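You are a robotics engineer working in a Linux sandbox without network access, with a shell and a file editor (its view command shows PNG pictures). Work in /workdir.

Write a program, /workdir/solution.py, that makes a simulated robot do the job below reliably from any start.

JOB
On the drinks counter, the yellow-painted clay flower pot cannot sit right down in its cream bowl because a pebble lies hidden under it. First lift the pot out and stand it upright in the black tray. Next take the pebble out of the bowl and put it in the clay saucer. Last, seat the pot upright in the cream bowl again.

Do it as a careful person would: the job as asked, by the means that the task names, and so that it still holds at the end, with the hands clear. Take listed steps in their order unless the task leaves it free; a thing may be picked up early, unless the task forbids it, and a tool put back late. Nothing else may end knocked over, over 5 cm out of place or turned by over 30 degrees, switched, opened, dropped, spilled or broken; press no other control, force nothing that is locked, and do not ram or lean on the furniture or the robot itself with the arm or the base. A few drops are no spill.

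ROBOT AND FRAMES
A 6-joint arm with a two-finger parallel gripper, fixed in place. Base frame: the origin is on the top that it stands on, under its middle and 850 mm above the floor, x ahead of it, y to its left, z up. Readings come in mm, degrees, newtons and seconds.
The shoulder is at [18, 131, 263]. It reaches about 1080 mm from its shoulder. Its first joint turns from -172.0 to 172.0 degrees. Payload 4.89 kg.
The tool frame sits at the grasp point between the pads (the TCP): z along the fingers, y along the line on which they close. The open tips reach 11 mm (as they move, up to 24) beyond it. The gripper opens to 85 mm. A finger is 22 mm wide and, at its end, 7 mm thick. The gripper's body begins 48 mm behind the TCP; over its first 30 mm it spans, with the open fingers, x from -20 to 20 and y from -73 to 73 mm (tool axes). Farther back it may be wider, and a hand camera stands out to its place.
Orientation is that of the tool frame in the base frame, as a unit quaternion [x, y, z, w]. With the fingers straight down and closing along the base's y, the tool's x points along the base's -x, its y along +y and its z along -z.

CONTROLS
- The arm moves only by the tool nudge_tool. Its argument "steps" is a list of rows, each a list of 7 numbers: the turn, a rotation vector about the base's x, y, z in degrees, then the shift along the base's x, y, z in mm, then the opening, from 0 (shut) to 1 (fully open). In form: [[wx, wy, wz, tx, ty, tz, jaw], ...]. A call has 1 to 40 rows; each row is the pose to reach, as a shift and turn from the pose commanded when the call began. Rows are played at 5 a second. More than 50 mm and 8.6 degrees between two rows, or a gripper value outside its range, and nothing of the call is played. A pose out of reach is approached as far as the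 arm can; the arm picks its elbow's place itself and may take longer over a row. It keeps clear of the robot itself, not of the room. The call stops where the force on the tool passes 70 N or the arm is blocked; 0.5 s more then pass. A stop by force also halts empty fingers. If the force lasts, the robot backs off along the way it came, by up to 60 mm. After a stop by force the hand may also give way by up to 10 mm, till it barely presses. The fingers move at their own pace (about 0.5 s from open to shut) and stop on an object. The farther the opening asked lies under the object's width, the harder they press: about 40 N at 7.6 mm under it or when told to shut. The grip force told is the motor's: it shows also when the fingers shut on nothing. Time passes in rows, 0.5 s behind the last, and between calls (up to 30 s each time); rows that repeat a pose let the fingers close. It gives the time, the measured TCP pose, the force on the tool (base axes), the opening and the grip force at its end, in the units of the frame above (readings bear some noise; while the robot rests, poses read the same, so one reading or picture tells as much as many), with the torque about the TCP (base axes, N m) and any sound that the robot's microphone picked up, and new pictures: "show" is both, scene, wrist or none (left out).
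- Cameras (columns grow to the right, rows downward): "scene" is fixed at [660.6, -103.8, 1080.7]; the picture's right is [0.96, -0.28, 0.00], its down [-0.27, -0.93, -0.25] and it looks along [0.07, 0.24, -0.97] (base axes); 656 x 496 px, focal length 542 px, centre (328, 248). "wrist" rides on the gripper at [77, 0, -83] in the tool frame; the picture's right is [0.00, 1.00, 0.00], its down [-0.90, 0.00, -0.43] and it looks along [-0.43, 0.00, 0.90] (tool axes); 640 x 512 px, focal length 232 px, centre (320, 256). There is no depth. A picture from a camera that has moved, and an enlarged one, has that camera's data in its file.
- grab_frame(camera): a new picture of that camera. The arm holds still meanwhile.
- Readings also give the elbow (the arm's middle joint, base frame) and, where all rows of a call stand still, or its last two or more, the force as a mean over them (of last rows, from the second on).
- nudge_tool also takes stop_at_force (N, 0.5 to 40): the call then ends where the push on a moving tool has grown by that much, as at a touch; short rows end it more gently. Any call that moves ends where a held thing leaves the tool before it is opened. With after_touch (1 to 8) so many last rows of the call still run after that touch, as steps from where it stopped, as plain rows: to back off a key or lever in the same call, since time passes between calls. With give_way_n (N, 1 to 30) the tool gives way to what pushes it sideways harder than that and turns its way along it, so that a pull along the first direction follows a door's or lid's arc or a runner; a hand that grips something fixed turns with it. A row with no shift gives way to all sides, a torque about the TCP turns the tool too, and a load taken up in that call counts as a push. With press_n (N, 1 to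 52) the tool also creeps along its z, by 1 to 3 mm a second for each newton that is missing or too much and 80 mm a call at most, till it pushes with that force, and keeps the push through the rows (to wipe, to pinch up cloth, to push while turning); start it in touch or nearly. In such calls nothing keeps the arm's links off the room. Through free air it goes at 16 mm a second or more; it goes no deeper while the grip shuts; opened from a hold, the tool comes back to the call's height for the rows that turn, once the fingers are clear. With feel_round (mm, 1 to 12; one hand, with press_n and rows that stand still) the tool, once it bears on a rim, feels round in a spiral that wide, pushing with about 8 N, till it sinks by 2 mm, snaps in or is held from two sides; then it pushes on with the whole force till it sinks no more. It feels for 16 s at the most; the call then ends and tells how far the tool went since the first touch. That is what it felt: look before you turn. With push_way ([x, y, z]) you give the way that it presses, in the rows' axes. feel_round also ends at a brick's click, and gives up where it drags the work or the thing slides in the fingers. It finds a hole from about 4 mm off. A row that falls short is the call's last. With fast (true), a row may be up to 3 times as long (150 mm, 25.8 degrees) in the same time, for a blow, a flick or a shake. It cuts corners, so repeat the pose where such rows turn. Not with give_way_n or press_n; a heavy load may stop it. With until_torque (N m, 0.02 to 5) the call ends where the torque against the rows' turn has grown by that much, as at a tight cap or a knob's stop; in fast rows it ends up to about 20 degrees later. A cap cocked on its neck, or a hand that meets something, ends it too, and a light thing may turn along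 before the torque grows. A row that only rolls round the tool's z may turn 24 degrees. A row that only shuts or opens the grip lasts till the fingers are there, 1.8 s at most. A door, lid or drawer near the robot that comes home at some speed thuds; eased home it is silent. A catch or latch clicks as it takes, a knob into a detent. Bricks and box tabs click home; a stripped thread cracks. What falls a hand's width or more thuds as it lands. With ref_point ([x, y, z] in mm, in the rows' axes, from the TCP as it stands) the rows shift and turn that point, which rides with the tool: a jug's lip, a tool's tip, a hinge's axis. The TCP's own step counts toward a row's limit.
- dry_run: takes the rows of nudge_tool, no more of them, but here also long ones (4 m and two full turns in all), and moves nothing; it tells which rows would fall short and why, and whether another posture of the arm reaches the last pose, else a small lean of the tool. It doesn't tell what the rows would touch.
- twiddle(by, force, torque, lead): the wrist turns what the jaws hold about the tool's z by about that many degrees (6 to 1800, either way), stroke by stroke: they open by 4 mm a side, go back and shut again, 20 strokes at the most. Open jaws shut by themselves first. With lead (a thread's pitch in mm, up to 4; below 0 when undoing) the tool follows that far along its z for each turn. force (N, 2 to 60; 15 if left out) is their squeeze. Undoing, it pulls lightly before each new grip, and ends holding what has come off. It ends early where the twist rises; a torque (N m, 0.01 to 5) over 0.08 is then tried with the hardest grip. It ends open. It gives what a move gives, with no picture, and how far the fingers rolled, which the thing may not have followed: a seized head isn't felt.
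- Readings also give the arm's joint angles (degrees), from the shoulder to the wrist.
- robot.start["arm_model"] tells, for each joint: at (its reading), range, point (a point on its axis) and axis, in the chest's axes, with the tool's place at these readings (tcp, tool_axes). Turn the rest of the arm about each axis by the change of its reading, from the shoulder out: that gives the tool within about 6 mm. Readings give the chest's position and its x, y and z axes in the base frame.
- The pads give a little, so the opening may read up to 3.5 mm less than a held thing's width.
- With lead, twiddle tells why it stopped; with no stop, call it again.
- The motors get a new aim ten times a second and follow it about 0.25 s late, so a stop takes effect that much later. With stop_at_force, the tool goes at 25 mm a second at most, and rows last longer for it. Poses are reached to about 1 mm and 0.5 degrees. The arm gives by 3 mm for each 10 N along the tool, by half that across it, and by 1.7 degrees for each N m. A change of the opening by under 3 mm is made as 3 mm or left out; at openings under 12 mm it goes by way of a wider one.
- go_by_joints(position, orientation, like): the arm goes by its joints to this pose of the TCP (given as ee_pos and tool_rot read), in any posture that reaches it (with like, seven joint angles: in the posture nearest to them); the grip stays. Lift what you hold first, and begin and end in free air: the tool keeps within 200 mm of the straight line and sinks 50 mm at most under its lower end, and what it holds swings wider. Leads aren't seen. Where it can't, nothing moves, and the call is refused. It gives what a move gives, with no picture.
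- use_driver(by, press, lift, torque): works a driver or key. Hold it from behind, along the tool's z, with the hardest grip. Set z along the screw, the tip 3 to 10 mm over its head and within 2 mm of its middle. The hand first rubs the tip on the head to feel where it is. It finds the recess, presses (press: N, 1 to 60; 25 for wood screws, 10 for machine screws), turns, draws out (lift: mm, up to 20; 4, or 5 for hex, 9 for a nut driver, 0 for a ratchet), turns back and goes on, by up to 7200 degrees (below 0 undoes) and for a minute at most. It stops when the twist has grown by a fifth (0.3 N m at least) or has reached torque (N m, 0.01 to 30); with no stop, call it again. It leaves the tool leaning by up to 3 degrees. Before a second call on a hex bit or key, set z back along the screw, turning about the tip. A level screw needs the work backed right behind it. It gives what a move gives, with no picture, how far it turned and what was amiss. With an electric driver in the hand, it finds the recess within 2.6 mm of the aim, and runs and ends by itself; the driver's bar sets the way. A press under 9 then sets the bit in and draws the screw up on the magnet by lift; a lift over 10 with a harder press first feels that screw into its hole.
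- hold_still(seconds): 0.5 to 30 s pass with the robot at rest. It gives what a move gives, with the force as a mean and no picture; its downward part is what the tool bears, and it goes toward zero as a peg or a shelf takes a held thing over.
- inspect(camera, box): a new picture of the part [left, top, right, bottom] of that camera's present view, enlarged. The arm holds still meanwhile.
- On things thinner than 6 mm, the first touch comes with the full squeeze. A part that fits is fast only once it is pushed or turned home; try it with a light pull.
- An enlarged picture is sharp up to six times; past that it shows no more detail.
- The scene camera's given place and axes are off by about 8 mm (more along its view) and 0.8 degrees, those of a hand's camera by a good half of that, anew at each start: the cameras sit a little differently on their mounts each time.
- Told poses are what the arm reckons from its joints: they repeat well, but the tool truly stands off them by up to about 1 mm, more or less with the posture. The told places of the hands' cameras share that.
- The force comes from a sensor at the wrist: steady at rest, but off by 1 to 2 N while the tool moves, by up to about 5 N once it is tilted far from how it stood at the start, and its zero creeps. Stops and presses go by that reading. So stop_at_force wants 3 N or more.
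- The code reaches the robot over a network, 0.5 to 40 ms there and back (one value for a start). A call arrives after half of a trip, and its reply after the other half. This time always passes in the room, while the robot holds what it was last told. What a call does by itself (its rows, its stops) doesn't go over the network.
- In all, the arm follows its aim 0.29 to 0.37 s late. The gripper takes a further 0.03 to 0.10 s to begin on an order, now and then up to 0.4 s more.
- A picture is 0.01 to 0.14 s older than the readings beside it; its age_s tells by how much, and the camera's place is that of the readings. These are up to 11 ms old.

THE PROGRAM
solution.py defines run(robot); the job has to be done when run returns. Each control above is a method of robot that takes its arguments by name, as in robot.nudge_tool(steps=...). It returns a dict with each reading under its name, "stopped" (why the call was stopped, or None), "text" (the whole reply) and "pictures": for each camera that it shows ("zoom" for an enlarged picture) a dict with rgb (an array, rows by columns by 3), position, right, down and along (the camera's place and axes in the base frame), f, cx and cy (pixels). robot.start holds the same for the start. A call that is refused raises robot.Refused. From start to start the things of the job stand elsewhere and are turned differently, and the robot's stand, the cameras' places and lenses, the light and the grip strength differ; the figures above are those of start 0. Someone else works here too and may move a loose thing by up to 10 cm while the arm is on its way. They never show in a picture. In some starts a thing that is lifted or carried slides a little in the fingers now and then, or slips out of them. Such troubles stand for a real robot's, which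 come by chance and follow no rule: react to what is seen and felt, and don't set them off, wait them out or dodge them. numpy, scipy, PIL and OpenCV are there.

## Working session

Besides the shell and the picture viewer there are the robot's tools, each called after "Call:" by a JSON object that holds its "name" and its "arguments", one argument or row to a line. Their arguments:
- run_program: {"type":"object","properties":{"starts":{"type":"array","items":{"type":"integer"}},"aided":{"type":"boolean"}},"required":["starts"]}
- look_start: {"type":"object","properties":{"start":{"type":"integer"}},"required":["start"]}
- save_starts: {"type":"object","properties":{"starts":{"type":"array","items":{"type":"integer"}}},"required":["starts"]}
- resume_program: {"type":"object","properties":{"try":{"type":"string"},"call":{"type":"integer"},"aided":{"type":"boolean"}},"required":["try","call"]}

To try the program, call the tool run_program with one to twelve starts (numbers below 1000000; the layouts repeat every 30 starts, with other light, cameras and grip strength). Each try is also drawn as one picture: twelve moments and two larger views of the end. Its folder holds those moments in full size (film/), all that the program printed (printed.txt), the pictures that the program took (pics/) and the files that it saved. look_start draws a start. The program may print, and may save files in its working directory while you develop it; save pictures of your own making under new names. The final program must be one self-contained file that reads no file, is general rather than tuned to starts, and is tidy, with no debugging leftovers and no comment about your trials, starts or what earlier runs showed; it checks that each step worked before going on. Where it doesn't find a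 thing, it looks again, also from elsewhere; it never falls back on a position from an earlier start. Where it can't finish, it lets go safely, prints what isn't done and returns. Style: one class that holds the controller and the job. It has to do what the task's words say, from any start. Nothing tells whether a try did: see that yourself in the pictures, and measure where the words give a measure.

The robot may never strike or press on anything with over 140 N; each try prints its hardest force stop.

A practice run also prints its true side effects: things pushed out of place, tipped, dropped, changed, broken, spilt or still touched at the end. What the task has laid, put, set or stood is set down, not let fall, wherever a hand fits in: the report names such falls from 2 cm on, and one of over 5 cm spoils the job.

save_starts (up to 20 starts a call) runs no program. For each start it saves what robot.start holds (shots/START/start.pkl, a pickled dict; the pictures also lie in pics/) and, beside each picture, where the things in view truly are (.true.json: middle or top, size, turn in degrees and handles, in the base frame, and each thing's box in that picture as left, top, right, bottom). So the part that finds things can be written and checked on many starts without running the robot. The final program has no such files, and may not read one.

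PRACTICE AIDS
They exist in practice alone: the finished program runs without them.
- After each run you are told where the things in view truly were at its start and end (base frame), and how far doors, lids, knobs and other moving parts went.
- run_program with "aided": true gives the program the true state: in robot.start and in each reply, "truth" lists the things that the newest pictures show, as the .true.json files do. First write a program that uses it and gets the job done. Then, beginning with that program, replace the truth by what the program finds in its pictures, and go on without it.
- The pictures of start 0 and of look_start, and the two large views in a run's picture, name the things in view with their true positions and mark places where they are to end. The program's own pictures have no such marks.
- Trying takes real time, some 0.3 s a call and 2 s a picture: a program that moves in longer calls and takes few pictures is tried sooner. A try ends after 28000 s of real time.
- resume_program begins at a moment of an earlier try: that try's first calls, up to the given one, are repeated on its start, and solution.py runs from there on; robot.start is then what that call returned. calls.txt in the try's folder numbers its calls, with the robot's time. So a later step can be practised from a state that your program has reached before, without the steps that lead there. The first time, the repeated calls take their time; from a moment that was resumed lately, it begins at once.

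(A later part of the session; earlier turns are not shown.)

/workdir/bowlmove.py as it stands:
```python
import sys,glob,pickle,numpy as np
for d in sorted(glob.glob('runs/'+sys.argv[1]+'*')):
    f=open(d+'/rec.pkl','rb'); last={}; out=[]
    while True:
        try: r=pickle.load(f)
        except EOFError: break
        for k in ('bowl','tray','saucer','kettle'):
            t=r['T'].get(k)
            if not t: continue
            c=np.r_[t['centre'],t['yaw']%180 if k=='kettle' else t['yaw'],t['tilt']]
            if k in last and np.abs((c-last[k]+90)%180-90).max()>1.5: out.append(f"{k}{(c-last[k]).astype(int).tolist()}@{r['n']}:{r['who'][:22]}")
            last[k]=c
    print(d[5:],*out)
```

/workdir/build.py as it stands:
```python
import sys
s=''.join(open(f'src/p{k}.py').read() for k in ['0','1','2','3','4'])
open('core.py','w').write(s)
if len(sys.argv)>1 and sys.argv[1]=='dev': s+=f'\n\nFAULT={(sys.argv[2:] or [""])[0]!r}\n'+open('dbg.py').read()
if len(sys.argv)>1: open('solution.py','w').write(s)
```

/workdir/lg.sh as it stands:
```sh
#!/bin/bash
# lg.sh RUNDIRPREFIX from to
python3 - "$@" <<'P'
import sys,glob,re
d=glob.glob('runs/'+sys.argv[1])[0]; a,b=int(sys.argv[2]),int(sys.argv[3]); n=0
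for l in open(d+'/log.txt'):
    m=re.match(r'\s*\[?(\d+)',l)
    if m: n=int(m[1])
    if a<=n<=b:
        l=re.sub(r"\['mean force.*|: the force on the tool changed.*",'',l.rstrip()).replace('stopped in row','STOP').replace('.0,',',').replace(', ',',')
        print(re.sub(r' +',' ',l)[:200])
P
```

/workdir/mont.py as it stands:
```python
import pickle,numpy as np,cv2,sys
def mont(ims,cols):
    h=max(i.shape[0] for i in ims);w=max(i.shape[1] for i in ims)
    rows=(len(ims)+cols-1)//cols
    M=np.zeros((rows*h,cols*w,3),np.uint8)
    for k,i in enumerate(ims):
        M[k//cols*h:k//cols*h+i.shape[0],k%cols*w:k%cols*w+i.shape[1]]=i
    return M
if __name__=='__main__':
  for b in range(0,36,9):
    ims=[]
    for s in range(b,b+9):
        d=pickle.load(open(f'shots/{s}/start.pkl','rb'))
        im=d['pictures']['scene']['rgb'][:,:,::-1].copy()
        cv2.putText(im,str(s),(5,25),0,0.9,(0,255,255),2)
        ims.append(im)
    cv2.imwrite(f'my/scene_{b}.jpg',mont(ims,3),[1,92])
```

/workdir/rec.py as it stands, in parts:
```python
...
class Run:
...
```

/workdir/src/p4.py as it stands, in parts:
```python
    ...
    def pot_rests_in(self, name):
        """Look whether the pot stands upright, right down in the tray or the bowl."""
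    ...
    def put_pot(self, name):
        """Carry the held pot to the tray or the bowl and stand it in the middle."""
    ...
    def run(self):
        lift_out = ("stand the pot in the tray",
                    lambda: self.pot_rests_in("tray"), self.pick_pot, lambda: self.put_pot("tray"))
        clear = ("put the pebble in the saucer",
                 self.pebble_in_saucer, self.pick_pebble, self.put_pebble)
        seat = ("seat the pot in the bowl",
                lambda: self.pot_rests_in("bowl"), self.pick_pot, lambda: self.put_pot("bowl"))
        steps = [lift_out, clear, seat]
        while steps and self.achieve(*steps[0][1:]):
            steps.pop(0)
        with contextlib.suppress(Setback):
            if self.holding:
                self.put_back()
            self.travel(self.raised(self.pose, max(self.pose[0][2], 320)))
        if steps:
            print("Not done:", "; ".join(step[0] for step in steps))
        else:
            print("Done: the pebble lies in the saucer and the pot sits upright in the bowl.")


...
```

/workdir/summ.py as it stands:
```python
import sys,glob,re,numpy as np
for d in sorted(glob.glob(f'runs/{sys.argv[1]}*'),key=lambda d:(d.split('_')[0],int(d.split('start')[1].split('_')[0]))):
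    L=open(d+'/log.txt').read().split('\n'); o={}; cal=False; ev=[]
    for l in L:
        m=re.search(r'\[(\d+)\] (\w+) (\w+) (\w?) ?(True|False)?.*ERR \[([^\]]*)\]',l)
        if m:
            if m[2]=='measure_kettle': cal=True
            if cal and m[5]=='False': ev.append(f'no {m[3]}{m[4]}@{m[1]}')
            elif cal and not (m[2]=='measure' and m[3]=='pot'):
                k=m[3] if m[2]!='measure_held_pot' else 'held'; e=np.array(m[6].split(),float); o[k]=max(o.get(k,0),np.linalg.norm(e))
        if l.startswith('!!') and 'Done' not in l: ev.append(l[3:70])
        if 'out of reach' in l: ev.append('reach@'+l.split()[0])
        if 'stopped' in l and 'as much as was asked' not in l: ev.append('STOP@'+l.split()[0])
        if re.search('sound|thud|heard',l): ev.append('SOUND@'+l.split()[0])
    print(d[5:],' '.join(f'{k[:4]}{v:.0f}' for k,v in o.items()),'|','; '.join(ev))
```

```bash
cd /workdir; python3 - <<'E'
s=open('src/p4.py').read()
old=s[s.index("        lift_out = ("):s.index("        while steps and")]
new='''        pebble = self.pebble_in_saucer, self.pick_pebble, self.put_pebble
        steps = [("stand the pot in the tray",
                  lambda: self.pot_rests_in("tray"), self.pick_pot, lambda: self.put_pot("tray")),
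                 ("put the pebble in the saucer", *pebble),
                 ("seat the pot in the bowl",
                  lambda: self.pot_rests_in("bowl"), self.pick_pot, lambda: self.put_pot("bowl")),
                 ("see that the pebble is still in the saucer", *pebble)]
'''
s=s.replace(old,new)
open('src/p4.py','w').write(s)
E
python3 build.py dev
```

```text
(no output)
```

Call:
{"name": "run_program", "arguments": {
  "starts": [86,56,61,63,64,68,70,82,83,84,85,87],
  "aided": true
}}

```text
start 86: the program ran to its end; ended at 164 s after 89 calls; force stops 0; side effects: none; picture: runs/017_start86/film.png
truly, at the start (base frame, mm): painted flower pot middle [933.0, 79.0, 107.0], turned -89.0 degrees; soil block tray middle [624.0, 116.0, 43.0], turned -12.0 degrees; painted pebble middle [953.0, 81.0, 46.0], turned -89.0 degrees; large clay saucer middle [1080.0, -92.0, 41.0], turned 161.0 degrees; snack bowl middle [952.0, 80.0, 61.0], turned -90.0 degrees
truly, at the end (base frame, mm): painted flower pot middle [950.0, 79.0, 88.0], turned -95.0 degrees; soil block tray middle [624.0, 116.0, 43.0], turned -12.0 degrees; painted pebble middle [1079.0, -98.0, 48.0], turned -39.0 degrees; large clay saucer middle [1080.0, -92.0, 41.0], turned 161.0 degrees; snack bowl middle [950.0, 79.0, 61.0], turned -92.0 degrees; popcorn maker switch middle [1114.0, -204.0, 163.0], turned to -0.0 degrees (shut 0.0, open 44.0); kettle lid middle [804.0, -211.0, 245.0], turned to -0.0 degrees (shut 0.0, open 82.0); kettle middle [776.0, -210.0, 144.0], turned 180.0 degrees; kettle switch middle [752.0, -114.0, 68.0], turned to 0.0 degrees (shut 0.0, open 14.0); kettle base middle [808.0, -210.0, 42.0], turned 180.0 degrees
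truly, parts that move: kettle lid turns from 0 (shut) to 82 (open) degrees: -0 at the start, -0 to -0 on the way, -0 at the end; kettle switch turns from 0 (shut) to 14 (open) degrees: 0 at the start, 0 to 0 on the way, 0 at the end; popcorn maker switch turns from 0 (shut) to 44 (open) degrees: -0 at the start, -0 to -0 on the way, -0 at the end; spoons drawer slides from 0 (shut) to 330 (open) mm: 0 at the start, 0 to 0 on the way, 0 at the end; drink mats drawer slides from 0 (shut) to 330 (open) mm: 0 at the start, 0 to 0 on the way, 0 at the end
Done: the pebble lies in the saucer and the pot sits upright in the bowl.

start 56: the program ran to its end; ended at 159 s after 92 calls; force stops 0; side effects: none; picture: runs/017_start56/film.png
truly, at the start (base frame, mm): painted flower pot middle [933.0, 79.0, 107.0], turned -89.0 degrees; soil block tray middle [624.0, 116.0, 43.0], turned -12.0 degrees; large clay saucer middle [1080.0, -92.0, 41.0], turned 161.0 degrees; snack bowl middle [952.0, 80.0, 61.0], turned -90.0 degrees; kettle switch middle [752.0, -114.0, 68.0], turned to 0.0 degrees (shut 0.0, open 14.0); kettle lid middle [804.0, -211.0, 245.0], turned to -0.0 degrees (shut 0.0, open 82.0)
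truly, at the end (base frame, mm): painted flower pot middle [951.0, 79.0, 88.0], turned -94.0 degrees; soil block tray middle [624.0, 116.0, 43.0], turned -12.0 degrees; painted pebble middle [1075.0, -100.0, 48.0], turned -32.0 degrees; large clay saucer middle [1080.0, -92.0, 41.0], turned 161.0 degrees; snack bowl middle [951.0, 79.0, 61.0], turned -91.0 degrees; popcorn maker switch middle [1114.0, -204.0, 163.0], turned to -0.0 degrees (shut 0.0, open 44.0); kettle lid middle [804.0, -211.0, 245.0], turned to -0.0 degrees (shut 0.0, open 82.0); kettle middle [776.0, -210.0, 144.0], turned 180.0 degrees; kettle base middle [808.0, -210.0, 42.0], turned 180.0 degrees; festoon dimmer dial middle [805.0, -445.0, 425.0], turned to -0.0 degrees (shut 0.0, open 140.0)
truly, parts that move: kettle switch turns from 0 (shut) to 14 (open) degrees: 0 at the start, 0 to 0 on the way, 0 at the end; kettle lid turns from 0 (shut) to 82 (open) degrees: -0 at the start, -0 to -0 on the way, -0 at the end; popcorn maker switch turns from 0 (shut) to 44 (open) degrees: -0 at the start, -0 to -0 on the way, -0 at the end; drink mats drawer slides from 0 (shut) to 330 (open) mm: 0 at the start, 0 to 0 on the way, 0 at the end; spoons drawer slides from 0 (shut) to 330 (open) mm: 0 at the start, 0 to 0 on the way, 0 at the end; festoon dimmer dial turns from 0 (shut) to 140 (open) degrees: -0 at the start, -0 to -0 on the way, -0 at the end
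Done: the pebble lies in the saucer and the pot sits upright in the bowl.

start 61: the program ran to its end; ended at 156 s after 90 calls; force stops 0; side effects: none; picture: runs/017_start61/film.png
truly, at the start (base frame, mm): painted flower pot middle [831.0, 129.0, 107.0], turned -89.0 degrees; soil block tray middle [579.0, 133.0, 43.0], turned -35.0 degrees; large clay saucer middle [1084.0, 121.0, 41.0], turned -88.0 degrees; snack bowl middle [850.0, 130.0, 61.0], turned -90.0 degrees
truly, at the end (base frame, mm): painted flower pot middle [850.0, 132.0, 88.0], turned -92.0 degrees; soil block tray middle [579.0, 133.0, 43.0], turned -35.0 degrees; painted pebble middle [1084.0, 121.0, 48.0], turned -15.0 degrees; large clay saucer middle [1084.0, 121.0, 41.0], turned -88.0 degrees; snack bowl middle [849.0, 131.0, 61.0], turned -91.0 degrees; popcorn maker switch middle [1064.0, -154.0, 163.0], turned to -0.0 degrees (shut 0.0, open 44.0); kettle lid middle [755.0, -161.0, 245.0], turned to -0.0 degrees (shut 0.0, open 82.0)
truly, parts that move: kettle lid turns from 0 (shut) to 82 (open) degrees: -0 at the start, -0 to -0 on the way, -0 at the end; kettle switch turns from 0 (shut) to 14 (open) degrees: 0 at the start, 0 to 0 on the way, 0 at the end; popcorn maker switch turns from 0 (shut) to 44 (open) degrees: -0 at the start, -0 to -0 on the way, -0 at the end; drink mats drawer slides from 0 (shut) to 330 (open) mm: 0 at the start, 0 to 0 on the way, 0 at the end; spoons drawer slides from 0 (shut) to 330 (open) mm: 0 at the start, 0 to 0 on the way, 0 at the end
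Done: the pebble lies in the saucer and the pot sits upright in the bowl.

start 63: the program ran to its end; ended at 161 s after 91 calls; force stops 0; side effects: none; picture: runs/017_start63/film.png
truly, at the start (base frame, mm): painted flower pot middle [780.0, 129.0, 107.0], turned -89.0 degrees; soil block tray middle [555.0, 4.0, 43.0], turned 96.0 degrees; large clay saucer middle [1056.0, 211.0, 41.0], turned 81.0 degrees; snack bowl middle [799.0, 130.0, 61.0], turned -90.0 degrees; patio heater dial middle [695.0, -395.0, 425.0], turned to -0.0 degrees (shut 0.0, open 140.0); festoon dimmer dial middle [805.0, -395.0, 425.0], turned to -0.0 degrees (shut 0.0, open 140.0); kettle lid middle [805.0, -161.0, 245.0], turned to -0.0 degrees (shut 0.0, open 82.0)
truly, at the end (base frame, mm): painted flower pot middle [800.0, 129.0, 88.0], turned -88.0 degrees; soil block tray middle [555.0, 4.0, 43.0], turned 96.0 degrees; painted pebble middle [1059.0, 210.0, 48.0], turned -6.0 degrees; large clay saucer middle [1056.0, 211.0, 41.0], turned 81.0 degrees; snack bowl middle [799.0, 130.0, 61.0], turned -90.0 degrees; kettle lid middle [805.0, -161.0, 245.0], turned to -0.0 degrees (shut 0.0, open 82.0); popcorn maker switch middle [1114.0, -154.0, 163.0], turned to -0.0 degrees (shut 0.0, open 44.0); kettle switch middle [753.0, -63.0, 68.0], turned to 0.0 degrees (shut 0.0, open 14.0)
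truly, parts that move: patio heater dial turns from 0 (shut) to 140 (open) degrees: -0 at the start, -0 to -0 on the way, -0 at the end; festoon dimmer dial turns from 0 (shut) to 140 (open) degrees: -0 at the start, -0 to -0 on the way, -0 at the end; kettle lid turns from 0 (shut) to 82 (open) degrees: -0 at the start, -0 to -0 on the way, -0 at the end; kettle switch turns from 0 (shut) to 14 (open) degrees: 0 at the start, 0 to 0 on the way, 0 at the end; drink mats drawer slides from 0 (shut) to 330 (open) mm: 0 at the start, 0 to 0 on the way, 0 at the end; popcorn maker switch turns from 0 (shut) to 44 (open) degrees: -0 at the start, -0 to -0 on the way, -0 at the end; spoons drawer slides from 0 (shut) to 330 (open) mm: 0 at the start, 0 to 0 on the way, 0 at the end
Done: the pebble lies in the saucer and the pot sits upright in the bowl.

start 64: the program ran to its end; ended at 159 s after 91 calls; force stops 0; side effects: none; picture: runs/017_start64/film.png
truly, at the start (base frame, mm): painted flower pot middle [693.0, 79.0, 107.0], turned -89.0 degrees; soil block tray middle [503.0, -157.0, 43.0], turned -41.0 degrees; large clay saucer middle [919.0, 42.0, 41.0], turned -6.0 degrees; snack bowl middle [712.0, 80.0, 61.0], turned -90.0 degrees; patio heater dial middle [695.0, -445.0, 425.0], turned to -0.0 degrees (shut 0.0, open 140.0); kettle lid middle [804.0, -211.0, 245.0], turned to -0.0 degrees (shut 0.0, open 82.0); festoon dimmer dial middle [805.0, -445.0, 425.0], turned to -0.0 degrees (shut 0.0, open 140.0); kettle middle [776.0, -210.0, 144.0], turned 180.0 degrees; kettle switch middle [752.0, -114.0, 68.0], turned to 0.0 degrees (shut 0.0, open 14.0)
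truly, at the end (base frame, mm): painted flower pot middle [710.0, 78.0, 88.0], turned -95.0 degrees; soil block tray middle [503.0, -157.0, 43.0], turned -41.0 degrees; painted pebble middle [918.0, 43.0, 48.0], turned -76.0 degrees; large clay saucer middle [919.0, 42.0, 41.0], turned -6.0 degrees; snack bowl middle [710.0, 79.0, 61.0], turned -92.0 degrees; kettle lid middle [804.0, -211.0, 245.0], turned to -0.0 degrees (shut 0.0, open 82.0); kettle switch middle [752.0, -114.0, 68.0], turned to 0.0 degrees (shut 0.0, open 14.0); popcorn maker switch middle [1114.0, -204.0, 163.0], turned to -0.0 degrees (shut 0.0, open 44.0); kettle middle [776.0, -210.0, 144.0], turned 180.0 degrees; kettle base middle [808.0, -210.0, 42.0], turned 180.0 degrees
truly, parts that move: patio heater dial turns from 0 (shut) to 140 (open) degrees: -0 at the start, -0 to -0 on the way, -0 at the end; kettle lid turns from 0 (shut) to 82 (open) degrees: -0 at the start, -0 to -0 on the way, -0 at the end; festoon dimmer dial turns from 0 (shut) to 140 (open) degrees: -0 at the start, -0 to -0 on the way, -0 at the end; kettle switch turns from 0 (shut) to 14 (open) degrees: 0 at the start, 0 to 0 on the way, 0 at the end; drink mats drawer slides from 0 (shut) to 330 (open) mm: 0 at the start, 0 to 0 on the way, 0 at the end; popcorn maker switch turns from 0 (shut) to 44 (open) degrees: -0 at the start, -0 to -0 on the way, -0 at the end; spoons drawer slides from 0 (shut) to 330 (open) mm: 0 at the start, 0 to 0 on the way, 0 at the end
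Done: the pebble lies in the saucer and the pot sits upright in the bowl.

start 68: the program ran to its end; ended at 156 s after 90 calls; force stops 0; side effects: none; picture: runs/017_start68/film.png
truly, at the start (base frame, mm): painted flower pot middle [668.0, 79.0, 107.0], turned -89.0 degrees; soil block tray middle [346.0, 54.0, 43.0], turned 51.0 degrees; large clay saucer middle [1065.0, 50.0, 41.0], turned 11.0 degrees; snack bowl middle [687.0, 80.0, 61.0], turned -90.0 degrees
truly, at the end (base frame, mm): painted flower pot middle [684.0, 80.0, 88.0], turned -102.0 degrees; soil block tray middle [346.0, 54.0, 43.0], turned 51.0 degrees; painted pebble middle [1063.0, 51.0, 48.0], turned -25.0 degrees; large clay saucer middle [1065.0, 50.0, 41.0], turned 11.0 degrees; snack bowl middle [684.0, 79.0, 61.0], turned -92.0 degrees; popcorn maker switch middle [1114.0, -204.0, 163.0], turned to -0.0 degrees (shut 0.0, open 44.0); kettle lid middle [804.0, -211.0, 245.0], turned to -0.0 degrees (shut 0.0, open 82.0); kettle switch middle [752.0, -114.0, 68.0], turned to 0.0 degrees (shut 0.0, open 14.0); kettle middle [776.0, -210.0, 144.0], turned 180.0 degrees; kettle base middle [808.0, -210.0, 42.0], turned 180.0 degrees
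truly, parts that move: kettle lid turns from 0 (shut) to 82 (open) degrees: -0 at the start, -0 to -0 on the way, -0 at the end; kettle switch turns from 0 (shut) to 14 (open) degrees: 0 at the start, 0 to 0 on the way, 0 at the end; drink mats drawer slides from 0 (shut) to 330 (open) mm: 0 at the start, 0 to 0 on the way, 0 at the end; popcorn maker switch turns from 0 (shut) to 44 (open) degrees: -0 at the start, -0 to -0 on the way, -0 at the end
Done: the pebble lies in the saucer and the pot sits upright in the bowl.

start 70: the program ran to its end; ended at 157 s after 90 calls; force stops 0; side effects: none; picture: runs/017_start70/film.png
truly, at the start (base frame, mm): painted flower pot middle [723.0, 79.0, 107.0], turned -89.0 degrees; soil block tray middle [392.0, 20.0, 43.0], turned 157.0 degrees; painted pebble middle [743.0, 81.0, 46.0], turned -89.0 degrees; large clay saucer middle [951.0, 121.0, 41.0], turned 80.0 degrees; snack bowl middle [742.0, 80.0, 61.0], turned -90.0 degrees
truly, at the end (base frame, mm): painted flower pot middle [740.0, 80.0, 88.0], turned -95.0 degrees; soil block tray middle [392.0, 20.0, 43.0], turned 157.0 degrees; painted pebble middle [949.0, 123.0, 48.0], turned -71.0 degrees; large clay saucer middle [951.0, 121.0, 41.0], turned 80.0 degrees; snack bowl middle [739.0, 80.0, 61.0], turned -91.0 degrees; kettle lid middle [855.0, -211.0, 245.0], turned to -0.0 degrees (shut 0.0, open 82.0); kettle switch middle [803.0, -113.0, 68.0], turned to 0.0 degrees (shut 0.0, open 14.0); kettle middle [827.0, -210.0, 144.0], turned -180.0 degrees
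truly, parts that move: kettle lid turns from 0 (shut) to 82 (open) degrees: -0 at the start, -0 to -0 on the way, -0 at the end; kettle switch turns from 0 (shut) to 14 (open) degrees: 0 at the start, 0 to 0 on the way, 0 at the end; drink mats drawer slides from 0 (shut) to 330 (open) mm: 0 at the start, 0 to 0 on the way, 0 at the end
Done: the pebble lies in the saucer and the pot sits upright in the bowl.

start 82: the program ran to its end; ended at 164 s after 90 calls; force stops 0; side effects: none; picture: runs/017_start82/film.png
truly, at the start (base frame, mm): painted flower pot middle [674.0, 129.0, 107.0], turned -89.0 degrees; soil block tray middle [310.0, 7.0, 43.0], turned -58.0 degrees; large clay saucer middle [997.0, 35.0, 41.0], turned -88.0 degrees; snack bowl middle [693.0, 130.0, 61.0], turned -90.0 degrees; patio heater dial middle [645.0, -395.0, 425.0], turned to -0.0 degrees (shut 0.0, open 140.0); kettle lid middle [754.0, -161.0, 245.0], turned to -0.0 degrees (shut 0.0, open 82.0); kettle middle [727.0, -160.0, 144.0], turned 180.0 degrees; kettle switch middle [702.0, -64.0, 68.0], turned to 0.0 degrees (shut 0.0, open 14.0); kettle base middle [758.0, -160.0, 42.0], turned 180.0 degrees
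truly, at the end (base frame, mm): painted flower pot middle [693.0, 131.0, 88.0], turned -105.0 degrees; soil block tray middle [310.0, 7.0, 43.0], turned -58.0 degrees; painted pebble middle [996.0, 35.0, 48.0], turned -67.0 degrees; large clay saucer middle [997.0, 35.0, 41.0], turned -88.0 degrees; snack bowl middle [693.0, 130.0, 61.0], turned -90.0 degrees; kettle lid middle [754.0, -161.0, 245.0], turned to -0.0 degrees (shut 0.0, open 82.0); kettle switch middle [702.0, -64.0, 68.0], turned to 0.0 degrees (shut 0.0, open 14.0); kettle middle [727.0, -160.0, 144.0], turned 180.0 degrees; kettle base middle [758.0, -160.0, 42.0], turned 180.0 degrees
truly, parts that move: patio heater dial turns from 0 (shut) to 140 (open) degrees: -0 at the start, -0 to -0 on the way, -0 at the end; kettle lid turns from 0 (shut) to 82 (open) degrees: -0 at the start, -0 to -0 on the way, -0 at the end; kettle switch turns from 0 (shut) to 14 (open) degrees: 0 at the start, 0 to 0 on the way, 0 at the end; drink mats drawer slides from 0 (shut) to 330 (open) mm: 0 at the start, 0 to 0 on the way, 0 at the end; popcorn maker switch turns from 0 (shut) to 44 (open) degrees: -0 at the start, -0 to -0 on the way, -0 at the end; spoons drawer slides from 0 (shut) to 330 (open) mm: 0 at the start, 0 to 0 on the way, 0 at the end
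Done: the pebble lies in the saucer and the pot sits upright in the bowl.

start 83: the program ran to its end; ended at 152 s after 91 calls; force stops 0; side effects: none; picture: runs/017_start83/film.png
truly, at the start (base frame, mm): painted flower pot middle [801.0, 79.0, 107.0], turned -89.0 degrees; soil block tray middle [570.0, 71.0, 43.0], turned -154.0 degrees; large clay saucer middle [980.0, 38.0, 41.0], turned -4.0 degrees; snack bowl middle [820.0, 80.0, 61.0], turned -90.0 degrees; kettle lid middle [804.0, -211.0, 245.0], turned to -0.0 degrees (shut 0.0, open 82.0); kettle middle [776.0, -210.0, 144.0], turned 180.0 degrees; kettle switch middle [752.0, -114.0, 68.0], turned to 0.0 degrees (shut 0.0, open 14.0); kettle base middle [808.0, -210.0, 42.0], turned 180.0 degrees
truly, at the end (base frame, mm): painted flower pot middle [820.0, 79.0, 88.0], turned -95.0 degrees; soil block tray middle [570.0, 71.0, 43.0], turned -154.0 degrees; painted pebble middle [980.0, 39.0, 48.0], turned -46.0 degrees; large clay saucer middle [980.0, 38.0, 41.0], turned -4.0 degrees; snack bowl middle [820.0, 79.0, 61.0], turned -91.0 degrees; kettle lid middle [804.0, -211.0, 245.0], turned to -0.0 degrees (shut 0.0, open 82.0); kettle switch middle [752.0, -114.0, 68.0], turned to 0.0 degrees (shut 0.0, open 14.0); popcorn maker switch middle [1114.0, -204.0, 163.0], turned to -0.0 degrees (shut 0.0, open 44.0); kettle middle [776.0, -210.0, 144.0], turned 180.0 degrees; kettle base middle [808.0, -210.0, 42.0], turned 180.0 degrees
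truly, parts that move: kettle lid turns from 0 (shut) to 82 (open) degrees: -0 at the start, -0 to -0 on the way, -0 at the end; kettle switch turns from 0 (shut) to 14 (open) degrees: 0 at the start, 0 to 0 on the way, 0 at the end; popcorn maker switch turns from 0 (shut) to 44 (open) degrees: -0 at the start, -0 to -0 on the way, -0 at the end; drink mats drawer slides from 0 (shut) to 330 (open) mm: 0 at the start, 0 to 0 on the way, 0 at the end; spoons drawer slides from 0 (shut) to 330 (open) mm: 0 at the start, 0 to 0 on the way, 0 at the end
Done: the pebble lies in the saucer and the pot sits upright in the bowl.

start 84: the program ran to its end; ended at 160 s after 91 calls; force stops 0; side effects: none; picture: runs/017_start84/film.png
truly, at the start (base frame, mm): painted flower pot middle [630.0, -432.0, 107.0], turned -134.0 degrees; soil block tray middle [453.0, -165.0, 43.0], turned 112.0 degrees; large clay saucer middle [882.0, -634.0, 41.0], turned 128.0 degrees; snack bowl middle [644.0, -445.0, 61.0], turned -135.0 degrees; patio heater dial middle [177.0, -665.0, 425.0], turned to -0.0 degrees (shut 0.0, open 140.0); festoon dimmer dial middle [255.0, -742.0, 425.0], turned to -0.0 degrees (shut 0.0, open 140.0); kettle lid middle [420.0, -576.0, 245.0], turned to -0.0 degrees (shut 0.0, open 82.0); kettle middle [401.0, -556.0, 144.0], turned 135.0 degrees; kettle base middle [423.0, -578.0, 42.0], turned 135.0 degrees; kettle switch middle [452.0, -471.0, 68.0], turned to 0.0 degrees (shut 0.0, open 14.0)
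truly, at the end (base frame, mm): painted flower pot middle [643.0, -444.0, 88.0], turned -134.0 degrees; soil block tray middle [453.0, -165.0, 43.0], turned 112.0 degrees; painted pebble middle [883.0, -639.0, 48.0], turned -58.0 degrees; large clay saucer middle [882.0, -634.0, 41.0], turned 128.0 degrees; snack bowl middle [643.0, -444.0, 61.0], turned -136.0 degrees; popcorn maker switch middle [644.0, -790.0, 163.0], turned to -0.0 degrees (shut 0.0, open 44.0); spoons drawer middle [839.0, -646.0, -93.0], slid to 0.0 (shut 0.0, open 330.0); kettle lid middle [420.0, -576.0, 245.0], turned to -0.0 degrees (shut 0.0, open 82.0)
truly, parts that move: patio heater dial turns from 0 (shut) to 140 (open) degrees: -0 at the start, -0 to -0 on the way, -0 at the end; festoon dimmer dial turns from 0 (shut) to 140 (open) degrees: -0 at the start, -0 to -0 on the way, -0 at the end; kettle lid turns from 0 (shut) to 82 (open) degrees: -0 at the start, -0 to -0 on the way, -0 at the end; kettle switch turns from 0 (shut) to 14 (open) degrees: 0 at the start, 0 to 0 on the way, 0 at the end; popcorn maker switch turns from 0 (shut) to 44 (open) degrees: -0 at the start, -0 to -0 on the way, -0 at the end; spoons drawer slides from 0 (shut) to 330 (open) mm: 0 at the start, 0 to 0 on the way, 0 at the end; drink mats drawer slides from 0 (shut) to 330 (open) mm: 0 at the start, 0 to 0 on the way, 0 at the end
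Done: the pebble lies in the saucer and the pot sits upright in the bowl.

start 85: the program ran to its end; ended at 165 s after 92 calls; force stops 0; side effects: none; picture: runs/017_start85/film.png
truly, at the start (base frame, mm): painted flower pot middle [628.0, -375.0, 107.0], turned -134.0 degrees; soil block tray middle [373.0, -121.0, 43.0], turned 93.0 degrees; large clay saucer middle [918.0, -547.0, 41.0], turned -134.0 degrees; snack bowl middle [643.0, -388.0, 61.0], turned -135.0 degrees; kettle lid middle [420.0, -576.0, 245.0], turned to -0.0 degrees (shut 0.0, open 82.0); kettle switch middle [452.0, -471.0, 68.0], turned to 0.0 degrees (shut 0.0, open 14.0); kettle middle [401.0, -556.0, 144.0], turned 135.0 degrees
truly, at the end (base frame, mm): painted flower pot middle [641.0, -388.0, 88.0], turned -148.0 degrees; soil block tray middle [373.0, -121.0, 43.0], turned 93.0 degrees; painted pebble middle [918.0, -546.0, 48.0], turned -39.0 degrees; large clay saucer middle [918.0, -547.0, 41.0], turned -134.0 degrees; snack bowl middle [641.0, -387.0, 61.0], turned -136.0 degrees; popcorn maker switch middle [644.0, -790.0, 163.0], turned to -0.0 degrees (shut 0.0, open 44.0)
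truly, parts that move: kettle lid turns from 0 (shut) to 82 (open) degrees: -0 at the start, -0 to -0 on the way, -0 at the end; kettle switch turns from 0 (shut) to 14 (open) degrees: 0 at the start, 0 to 0 on the way, 0 at the end; drink mats drawer slides from 0 (shut) to 330 (open) mm: 0 at the start, 0 to 0 on the way, 0 at the end; popcorn maker switch turns from 0 (shut) to 44 (open) degrees: -0 at the start, -0 to -0 on the way, -0 at the end; spoons drawer slides from 0 (shut) to 330 (open) mm: 0 at the start, 0 to 0 on the way, 0 at the end
Done: the pebble lies in the saucer and the pot sits upright in the bowl.

start 87: the program ran to its end; ended at 219 s after 129 calls; force stops 0; side effects: none; picture: runs/017_start87/film.png
truly, at the start (base frame, mm): painted flower pot middle [780.0, 79.0, 107.0], turned -89.0 degrees; soil block tray middle [483.0, 46.0, 43.0], turned -30.0 degrees; large clay saucer middle [1082.0, 35.0, 41.0], turned -116.0 degrees; snack bowl middle [799.0, 80.0, 61.0], turned -90.0 degrees; kettle switch middle [752.0, -114.0, 68.0], turned to 0.0 degrees (shut 0.0, open 14.0); kettle lid middle [804.0, -211.0, 245.0], turned to -0.0 degrees (shut 0.0, open 82.0); kettle middle [776.0, -210.0, 144.0], turned 180.0 degrees
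truly, at the end (base frame, mm): painted flower pot middle [791.0, 86.0, 88.0], turned -95.0 degrees; soil block tray middle [483.0, 46.0, 43.0], turned -30.0 degrees; painted pebble middle [1085.0, 31.0, 48.0], turned -34.0 degrees; large clay saucer middle [1082.0, 35.0, 41.0], turned -116.0 degrees; snack bowl middle [790.0, 85.0, 61.0], turned -92.0 degrees; popcorn maker switch middle [1114.0, -204.0, 163.0], turned to -0.0 degrees (shut 0.0, open 44.0); kettle lid middle [804.0, -211.0, 245.0], turned to -0.0 degrees (shut 0.0, open 82.0); kettle switch middle [752.0, -114.0, 68.0], turned to 0.0 degrees (shut 0.0, open 14.0); kettle middle [776.0, -210.0, 144.0], turned 180.0 degrees; kettle base middle [808.0, -210.0, 42.0], turned 180.0 degrees
truly, parts that move: kettle switch turns from 0 (shut) to 14 (open) degrees: 0 at the start, 0 to 0 on the way, 0 at the end; kettle lid turns from 0 (shut) to 82 (open) degrees: -0 at the start, -0 to -0 on the way, -0 at the end; drink mats drawer slides from 0 (shut) to 330 (open) mm: 0 at the start, 0 to 0 on the way, 0 at the end; popcorn maker switch turns from 0 (shut) to 44 (open) degrees: -0 at the start, -0 to -0 on the way, -0 at the end
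Setback: the pebble slipped out of the fingers
Done: the pebble lies in the saucer and the pot sits upright in the bowl.
```

```bash
cd /workdir; python3 summ.py 017; python3 bowlmove.py 017; grep leant runs/017*/log.txt; ./lg.sh 017_start87 44 100
```

```text
017_start56 kett4 pot4 held7 tray1 bowl1 pebb4 sauc1 | no bowlw@63; no bowlw@91
017_start61 kett4 pot5 held3 tray1 bowl2 pebb3 sauc2 | no bowlw@60; no bowlw@89
017_start63 kett4 pot2 held4 tray2 bowl2 pebb3 sauc2 | no bowlw@61; no bowlw@90
017_start64 kett4 pot3 held5 tray2 bowl4 pebb3 sauc1 | no bowlw@90
017_start68 kett4 pot5 held4 tray5 bowl3 pebb5 sauc3 | no bowlw@61; no bowlw@89
017_start70 kett3 pot2 held3 tray1 bowl2 pebb3 sauc1 | no bowlw@89
017_start82 kett4 pot4 held4 tray1 bowl2 pebb3 sauc1 | no bowlw@60; no bowlw@89
017_start83 kett5 pot3 held4 tray3 bowl2 pebb3 sauc1 | no bowlw@90
017_start84 kett3 pot4 held4 tray1 bowl2 pebb3 sauc2 | no bowlw@61; no bowlw@90
017_start85 kett4 pot3 held5 tray1 bowl2 pebb4 sauc3 | no bowlw@62; no bowlw@91
017_start86 kett4 pot3 held4 tray1 bowl2 pebb4 sauc4 | no bowlw@60; no bowlw@88
017_start87 kett3 pot8 held8 tray1 bowl1 pebb4 sauc1 | STOP@55; Setback: the pebble slipped out of the fingers; no bowlw@79; no bowlw@128
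017_start56
017_start61
017_start63
017_start64
017_start68 bowl[-2, 0, 1, -1, 2]@22:pick_pot>grasp>set_gap bowl[-1, -1, -1, -1, -2]@23:pick_pot
017_start70 bowl[-1, 0, 1, 0, 2]@21:pick_pot>grasp>set_gap bowl[-1, -1, -1, -1, -2]@22:pick_pot
017_start82
017_start83
017_start84
017_start85
017_start86 bowl[-1, -1, 1, -1, 2]@21:pick_pot>grasp>set_gap bowl[-1, 0, -1, -1, -2]@22:pick_pot
017_start87 bowl[-1, 0, 1, 0, 2]@26:pick_pot>grasp>set_gap bowl[-1, -1, -1, -1, -2]@27:pick_pot bowl[-4, 4, 0, -1, 0]@99:put_pot>set_down>lower bowl[-2, 2, 0, 0, 0]@120:put_pot>set_down>lower
44 pebble_in_saucer>examine 83.6 [793.1,114.8,193.3] F [0.6,-1.1,0.3] gap 43.9 0.0 q [74,-95]
 [45] measure bowl w True [796.1 78.8 90.5] ERR [-0.9 -0.2] tilt 0 yaw -91.0 ev0.99 s0.88a1.00
46 pebble_in_saucer>examine 84.9 [793.9,97.9,144.7] F [-0.1,0.1,1.1] gap 43.9 0.0 q [77,-99]
 [47] measure pebble w True [796.1 78. 45.6] yaw -90 ERR [-1.9 -3. -0.4] tilt 0 yaw -90.0 s1.00a0.50 s1.00a0.90 s1.00a0.94 s1.00a0.94
 [47] measure bowl w True [796.2 78.7 91. ] ERR [-0.8 -0.3] tilt 0 yaw -91.0 ev0.87,0.21 s0.81a1.00
48 pick_pebble>set_gap 86.8 [793.9,98.1,144.8] F [-0.1,0.1,0.3] gap 54.7 0.1 q [77,-99] 
49 pick_pebble 87.9 [796.4,79,123.5] F [0.2,-0.1,0.3] gap 54.7 0.0 q [77,-92]
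 [50] measure pebble w True [796.6 77. 45.6] yaw -90 ERR [-1.4 -4. -0.4] tilt 0 yaw -90.0 s1.00a0.50 s1.00a0.92 s1.00a0.92 s1.00a0.92
51 pick_pebble 89.1 [796.6,78.1,120.3] F [0.1,0.3,0.4] gap 54.7 0.2 q [77,-93]
52 pick_pebble 91.7 [796.3,78.1,72.7] F [0.1,0,0.9] gap 54.7 0.0 q [79,-92]
53 pick_pebble>lower 94.3 [796.5,78.2,58.2] F [0.3,-0.4,0.8] gap 54.7 0.0 q [78,-93]
54 pick_pebble>grasp>set_gap 95.9 [796.6,78.1,58.4] F [-0.1,-0.6,0.5] gap 40.3 33.0 q [78,-93] 
55 pick_pebble 98.5 [796.6,77.9,128.4] F [0.3,0,-0.2] gap 11.5 0.1 q [77,-93] ['STOP 9: the held thing left the tool; the commanded pose is now the measured one']
!! Setback: the pebble slipped out of the fingers
56 back_off>set_gap 100.1 [796.6,77.9,128.4] F [0.2,0,-0.5] gap 44.5 0.1 q [77,-93] 
57 back_off 102.3 [797,80.1,197.8] F [0.4,-0.3,-0.2] gap 44.5 0.0 q [73,-92]
58 pebble_in_saucer>examine 103.4 [792.4,114,209.2] F [0.4,0,0.5] gap 44.5 0.1 q [73,-94]
 [59] measure pebble w True [811.4 65.4 45.5] yaw 67 ERR [-0.6 -0.6 -0.5] tilt 0 yaw -106.0 ev1.00,0.32,0.32 s1.00a1.00
60 pebble_in_saucer>examine 104.7 [808.2,101.9,138.6] F [0,-0.3,0.9] gap 44.5 0.0 q [73,-94]
 [61] measure pebble w True [810.2 65.3 45.5] yaw 73 ERR [-1.8 -0.7 -0.5] tilt 0 yaw -106.0 ev1.38,0.38,0.37 s1.00a0.96
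 [61] measure bowl w True [795.5 77.2 91. ] ERR [-0.5 -0.8] tilt 0 yaw -91.0 ev0.87,0.17 s0.79a1.00
62 pick_pebble>set_gap 106.5 [808.1,102,138.6] F [-0.1,-0.4,0.8] gap 54.4 0.0 q [73,-94] 
63 pick_pebble 108.6 [808,67.2,127.5] F [0.2,0.2,0.2] gap 54.4 0.0 q [82,-77]
 [64] measure pebble w True [810.3 65.6 45.4] yaw 74 ERR [-1.7 -0.4 -0.6] tilt 0 yaw -106.0 ev0.85,0.25,0.20 s1.00a0.96
65 pick_pebble 109.7 [807.5,68.4,124.3] F [-0.2,-0.3,1.1] gap 54.4 0.1 q [83,-77]
66 pick_pebble 112.3 [808,67.2,76.2] F [0,-0.1,0.7] gap 54.4 0.1 q [84,-78]
67 pick_pebble>lower 115.9 [795.1,71.8,64.5] F [1,-0.5,0.6] gap 54.7 0.4 q [86,-78] ['STOP 14
68 pick_pebble>grasp>set_gap 117.5 [796.1,71.5,65.9] F [0.2,-0.2,4.0] gap 37.3 32.3 q [86,-78] 
69 pick_pebble 120.0 [795.7,71.5,134.0] F [-0.2,-0.1,-0.8] gap 35.3 32.2 q [84,-78]
70 put_pebble 121.2 [795.9,71.4,173.9] F [0.1,-0.3,-0.7] gap 35.3 33.0 q [83,-78]
71 put_pebble 125.2 [1070.7,37.5,108.8] F [-0.3,0,-0.5] gap 34.7 32.5 q [16,-162]
 [72] measure saucer w True [1081.1 34.1 49.8] ERR [-0.9 -0.9] tilt 0 yaw -116.0 ev0.66,0.14,0.10 s0.67a1.00
73 put_pebble 126.4 [1071.1,38.8,104.8] F [0.1,0.3,0.2] gap 34.7 32.9 q [18,-163]
74 put_pebble 127.8 [1071.1,38.6,88.7] F [-0.2,0.3,0.0] gap 34.7 33.2 q [16,-163]
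75 put_pebble>set_down>lower 130.9 [1070.7,38.5,75.4] F [0.1,0.1,1.2] gap 34.7 33.6 q [16,-162] ['STOP 13
76 put_pebble>release>set_gap 132.5 [1070.7,38.5,75.4] F [-0.2,-0.1,1.0] gap 54.7 0.0 q [16,-162] 
77 put_pebble>release 134.8 [1061.4,41.8,134.3] F [-0.1,0.3,0.3] gap 54.7 0.0 q [23,-162]
78 pebble_in_saucer>examine 135.8 [1034.6,59.1,141.3] F [0.1,-0.2,0.3] gap 54.7 0.1 q [20,-156]
 [79] measure pebble w True [1083.6 27.8 45.6] yaw 144 ERR [-1.4 -3.2 -2.4] tilt 0 yaw -34.0 ev1.80,0.40,0.38 s1.00a1.00
 [79] measure bowl w False [795.5 77.2 91. ] ERR [-0.5 -0.8] tilt 0 yaw -91.0 s0.08a0.00 s0.08a0.00 s0.23a0.00 s0.00a0.00
 [79] measure saucer w True [1081.2 33.8 49.8] ERR [-0.8 -1.2] tilt 0 yaw -116.0 ev0.90 s0.94a1.00
80 pot_rests_in>examine 140.1 [747.2,21.6,205.8] F [0.4,0.1,0.2] gap 54.7 0.1 q [92,-53]
81 pot_rests_in>examine 143.9 [488.2,38.6,265.2] F [0.7,-0.3,0.4] gap 54.7 0.0 q [123,40]
 [82] measure pot w True [495.1 31.9 98.3] lean 34.8 ERR [ 11.1 -14.1 11.3] tilt 0 yaw -94.0 ev1.10,0.12 s1.00a0.98
83 pot_rests_in>examine 147.3 [466.7,54.8,268.3] F [-0.2,0,0.0] gap 54.7 0.1 q [132,-21]
 [84] measure pot w True [482.6 46.3 86.6] lean 1.9 ERR [-1.4 0.3 -0.4] tilt 0 yaw -94.0 ev1.10,0.14 s1.00a0.96
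 [84] fit_pot pot [484.1 45.5 83.8] lean 2.7 ERR [ 0.1 -0.5 -3.2] tilt 0 yaw -94.0 s1.00a1.00
85 pick_pot>set_gap 149.1 [466.7,54.7,268.3] F [0.2,0.3,0.2] gap 43.9 0.0 q [132,-21] 
86 pick_pot 151.0 [470.4,109.3,167.3] F [0.1,-0.5,0.9] gap 43.9 0.1 q [132,-6]
88 pick_pot 153.5 [471.8,100.3,127.6] F [0.1,-0.3,1.2] gap 43.9 0.0 q [134,-8]
89 pick_pot>grasp>set_gap 155.3 [472.3,100.4,128.1] F [0.7,0.2,1.9] gap 4.3 30.2 q [134,-8] 
90 pick_pot 156.5 [471.9,100.3,147.8] F [-0.4,-0.1,-3.0] gap 4.3 30.5 q [133,-8]
 [91] measure_held_pot pot w [481.3 47.9 104.4] lean 0.8 ERR [-1.7 -0.1 -1.6] tilt 1 yaw -95.0 s0.54a1.00 [ 0.4 -53.7 0.4]
92 put_pot 158.6 [472.4,100,202.6] F [0.5,0.1,-2.8] gap 4.3 30.1 q [129,-9]
93 put_pot 162.7 [787.5,129.4,201.6] F [0.1,-0.1,-2.6] gap 4.3 30.1 q [74,-7]
 [94] measure_held_pot pot w [798.4 73.5 154.9] lean 1.7 ERR [ 1.4 -3.5 -5.1] tilt 2 yaw -95.0 s0.54a0.92 s0.54a0.96 [ -0.5 -55.8 3.6]
 [94] measure bowl w True [794.8 78.2 90.2] ERR [-1.2 0.2] tilt 0 yaw -91.0 ev0.46,0.10,0.08 s0.48a1.00
95 put_pot 163.8 [784.2,132.4,207.5] F [0.3,-0.2,-2.4] gap 4.3 29.8 q [74,-7]
96 put_pot 166.9 [784.2,132.9,147.9] F [-0.1,0.3,-1.8] gap 4.3 30.2 q [77,-7]
 [97] measure_held_pot pot w [795.9 77.1 99. ] lean 0.9 ERR [ 1.9 -4.9 -6. ] tilt 3 yaw -95.0 s0.54a1.00 [ -0.9 -56.9 4.4]
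 [97] measure bowl w True [794.7 78.1 90.4] ERR [-1.3 0.1] tilt 0 yaw -91.0 s0.21a0.00 s0.38a1.00 s0.19a0.00 s0.38a1.00
98 put_pot 167.8 [784.4,134.1,146.0] F [0.1,-0.6,-1.9] gap 4.3 29.9 q [76,-7]
99 put_pot>set_down>lower 170.7 [784.1,133.7,133.2] F [0.1,-0.3,-2.1] gap 4.3 30.4 q [77,-7] ['STOP 12
100 put_pot>release>set_gap 172.3 [784.1,133.6,133.2] F [0.3,-0.1,0.5] gap 43.9 0.1 q [77,-7] 
```

```bash
cd /workdir; ./lg.sh 017_start87 100 130; cat bowlmove.py; python3 - <<'E'
from rec import *
R=Run('017_start87')
for n in (27,29,93,94,97,98,99,100,101,103,105,112,118,120,121,125):
    T=R.T(n); print(n,R.calls[n]['who'],*[(k,T[k]['centre'],T[k]['tilt']) for k in ('pot','bowl')])
E
```

```text
100 put_pot>release>set_gap 172.3 [784.1,133.6,133.2] F [0.3,-0.1,0.5] gap 43.9 0.1 q [77,-7] 
101 put_pot>release 174.5 [783,143.8,192.5] F [0.2,-0.9,0.1] gap 43.9 0.1 q [74,-6]
102 pot_rests_in>examine 177.8 [801.4,68.5,265.2] F [-0.2,0.3,0.4] gap 43.9 0.1 q [68,49]
 [103] measure pot w True [791.3 83.9 86.8] lean 0.9 ERR [-0.7 0.9 -1.2] tilt 0 yaw -95.0 ev1.10,0.22,0.12 s1.00a1.00
104 pot_rests_in>examine 181.1 [781.8,83.6,267.1] F [0,-0.3,-0.1] gap 43.9 0.0 q [82,-11]
 [105] measure pot w True [797.5 80. 78.7] lean 7.8 ERR [ 5.5 -3. -9.3] tilt 0 yaw -95.0 ev0.99,0.25 s1.00a0.90
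 [105] fit_pot pot [793.9 79.2 81.8] lean 6.4 ERR [ 1.9 -3.8 -6.2] tilt 0 yaw -95.0 s1.00a0.90 s1.00a0.92 s1.00a0.92 s1.00a0.88
106 pick_pot>set_gap 182.9 [781.8,83.6,267.0] F [0.1,-0.1,0.1] gap 43.9 0.0 q [82,-11] 
107 pick_pot 184.9 [778.3,148.2,160.2] F [0.1,-1,1.0] gap 43.9 0.1 q [79,-4]
109 pick_pot 187.2 [780.7,136.2,127.1] F [0.4,0,0.6] gap 43.9 0.0 q [80,-6]
110 pick_pot>grasp>set_gap 188.8 [780.8,136.3,127.4] F [0.5,-0.3,1.7] gap 4.3 29.7 q [80,-6] 
111 pick_pot 190.1 [780.9,136.5,146.9] F [0.6,-0.1,-2.5] gap 4.3 30.6 q [79,-6]
 [112] measure_held_pot pot w [790.9 82.7 104.6] lean 1.9 ERR [-1.1 -1.3 -2.4] tilt 0 yaw -95.0 s0.54a1.00 [ 0. -54.2 0.3]
113 put_pot 192.2 [782.7,133.9,202.6] F [0,0,-2.4] gap 4.3 29.9 q [75,-6]
114 put_pot 193.1 [785.6,130.4,202.9] F [-0.3,-0.2,-2.2] gap 4.3 30.2 q [74,-7]
 [115] measure_held_pot pot w [795.6 81.6 162. ] lean 3.7 ERR [0.6 2.6 1. ] tilt 2 yaw -95.0 s0.54a0.92 s0.50a1.00 [ -3.2 -54.3 -2.8]
 [115] measure bowl w True [790.8 83.2 90.2] ERR [-1.2 0.2] tilt 0 yaw -92.0 ev0.51,0.12,0.08 s0.50a1.00
116 put_pot 194.1 [779.2,134.2,196.2] F [0.5,-0.8,-2.3] gap 4.3 30.1 q [78,-6]
117 put_pot 197.1 [779.2,133.9,137.0] F [0.5,-0.3,-1.7] gap 4.3 30.1 q [80,-6]
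 [118] measure_held_pot pot w [792.3 78.6 96.8] lean 1.9 ERR [ 2.3 -1.4 -2.2] tilt 2 yaw -95.0 s0.52a0.92 s0.52a1.00 [ -4. -56.5 0.3]
 [118] measure bowl w True [790.6 83.3 90.5] ERR [-1.4 0.3] tilt 0 yaw -92.0 s0.38a1.00 s0.12a0.00 s0.00a0.00 s0.38a1.00
119 put_pot 198.2 [777.2,137.3,139.2] F [0.2,-0.5,-2.5] gap 4.3 30.4 q [81,-6]
120 put_pot>set_down>lower 200.7 [778.2,136.6,130.3] F [-0.3,-0.6,-2.0] gap 4.3 29.8 q [81,-6] ['STOP 9
121 put_pot>release>set_gap 202.5 [777,137.7,130.2] F [-0.1,-0.3,0.3] gap 43.9 0.1 q [81,-6] 
122 put_pot>release 204.7 [773.9,149.6,189.5] F [-0.1,0.1,0.7] gap 43.9 0.0 q [78,-5]
123 pot_rests_in>examine 208.0 [797.8,74,268.2] F [-0.3,0.8,0.1] gap 43.9 0.0 q [68,49]
 [124] measure pot w True [802.6 72. 94.9] lean 32.4 ERR [ 11.6 -14. 6.9] tilt 0 yaw -95.0 ev1.10,0.24,0.12 s1.00a0.98
125 pot_rests_in>examine 211.3 [773.7,92.3,267.0] F [0.2,0.4,-0.1] gap 43.9 0.0 q [84,-11]
 [126] measure pot w True [792.3 84.2 82.9] lean 3.8 ERR [ 1.3 -1.8 -5.1] tilt 0 yaw -95.0 ev1.10,0.26,0.12 s1.00a1.00
 [126] fit_pot pot [791.9 83.9 82.5] lean 3.5 ERR [ 0.9 -2.1 -5.5] tilt 0 yaw -95.0 s1.00a0.98
 [126] measure bowl w True [788.9 85.7 90. ] ERR [-1.1 0.7] tilt 0 yaw -92.0 ev0.31 s0.27a1.00
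127 pebble_in_saucer>examine 217.0 [1036.9,53.1,130.9] F [-0.6,0.2,0.7] gap 43.9 0.1 q [19,-156]
 [128] measure pebble w True [1083.8 28.2 45.6] yaw 144 ERR [-1.2 -2.8 -2.4] tilt 0 yaw -34.0 ev1.78,0.41,0.39 s1.00a1.00
 [128] measure bowl w False [788.9 85.7 90. ] ERR [-1.1 0.7] tilt 0 yaw -92.0 ev0.15,0.08 s0.12a0.00 s0.10a0.00 s0.00a0.00
 [128] measure saucer w True [1081.4 34. 49.8] ERR [-0.6 -1. ] tilt 0 yaw -116.0 ev0.87 s0.83a1.00
129 219.4 [1003.1,53.9,320.2] F [-0.2,0.3,0.6] gap 43.9 0.1 q [16,-156]
!! Done: the pebble lies in the saucer and the pot sits upright in the bowl.
import sys,glob,pickle,numpy as np
for d in sorted(glob.glob('runs/'+sys.argv[1]+'*')):
    f=open(d+'/rec.pkl','rb'); last={}; out=[]
    while True:
        try: r=pickle.load(f)
        except EOFError: break
        for k in ('bowl','tray','saucer','kettle'):
            t=r['T'].get(k)
            if not t: continue
            c=np.r_[t['centre'],t['yaw']%180 if k=='kettle' else t['yaw'],t['tilt']]
            if k in last and np.abs((c-last[k]+90)%180-90).max()>1.5: out.append(f"{k}{(c-last[k]).astype(int).tolist()}@{r['n']}:{r['who'][:22]}")
            last[k]=c
    print(d[5:],*out)
27 pick_pot ('pot', [776.0, 81.0, 123.0], 22) ('bowl', [797.0, 79.0, 61.0], 0)
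29 put_pot ('pot', [797.0, 81.0, 161.0], 1) ('bowl', [797.0, 79.0, 61.0], 0)
93 put_pot ('pot', [798.0, 77.0, 160.0], 2) ('bowl', [796.0, 78.0, 61.0], 0)
94 put_pot ('pot', [797.0, 77.0, 160.0], 2) ('bowl', [796.0, 78.0, 61.0], 0)
97 put_pot ('pot', [794.0, 82.0, 105.0], 3) ('bowl', [796.0, 78.0, 61.0], 0)
98 put_pot ('pot', [793.0, 83.0, 102.0], 4) ('bowl', [796.0, 78.0, 61.0], 0)
99 put_pot>set_down>lower ('pot', [793.0, 83.0, 90.0], 3) ('bowl', [792.0, 82.0, 61.0], 0)
100 put_pot>release>set_gap ('pot', [792.0, 83.0, 88.0], 0) ('bowl', [792.0, 82.0, 61.0], 0)
101 put_pot>release ('pot', [792.0, 83.0, 88.0], 0) ('bowl', [792.0, 82.0, 61.0], 0)
103 pot_rests_in>examine ('pot', [792.0, 83.0, 88.0], 0) ('bowl', [792.0, 82.0, 61.0], 0)
105 pot_rests_in>examine ('pot', [792.0, 83.0, 88.0], 0) ('bowl', [792.0, 82.0, 61.0], 0)
112 pick_pot ('pot', [792.0, 84.0, 107.0], 0) ('bowl', [792.0, 83.0, 61.0], 0)
118 put_pot ('pot', [790.0, 80.0, 99.0], 2) ('bowl', [792.0, 83.0, 61.0], 0)
120 put_pot>set_down>lower ('pot', [790.0, 84.0, 90.0], 1) ('bowl', [790.0, 85.0, 61.0], 0)
121 put_pot>release>set_gap ('pot', [791.0, 86.0, 88.0], 0) ('bowl', [790.0, 85.0, 61.0], 0)
125 pot_rests_in>examine ('pot', [791.0, 86.0, 88.0], 0) ('bowl', [790.0, 85.0, 61.0], 0)
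```

```bash
cd /workdir; cat ov.py; grep -h "fit_pot" runs/01[0-7]*/log.txt | grep "tilt 0 " | sed -E 's/.*lean ([0-9.]+) ERR \[([^]]*)\].*/\1/' | sort -n | awk '{a[NR]=$1} END{print NR, a[int(NR*.5)], a[int(NR*.9)], a[int(NR*.97)], a[NR-2],a[NR-1],a[NR]}'
```

```text
from rec import *
def over(J,v,P,box=None,sc=3,col=(0,255,0),im=None,err=None):
    uv=J.project(v,P,err)
    if box is None:
        lo=uv.min(0)-25; hi=uv.max(0)+25; box=(int(max(lo[0],0)),int(max(lo[1],0)),int(hi[0]),int(hi[1]))
    if im is None: im=cv2.resize(np.ascontiguousarray(v['rgb'][box[1]:box[3],box[0]:box[2],::-1]),None,fx=sc,fy=sc,interpolation=cv2.INTER_CUBIC)
    for u in uv: cv2.circle(im,tuple(np.round(((u-box[:2])+.5)*sc-.5).astype(int)),1,col,-1)
    return im,box
149 1.1 2.3 3.3 3.5 3.9 6.4
```

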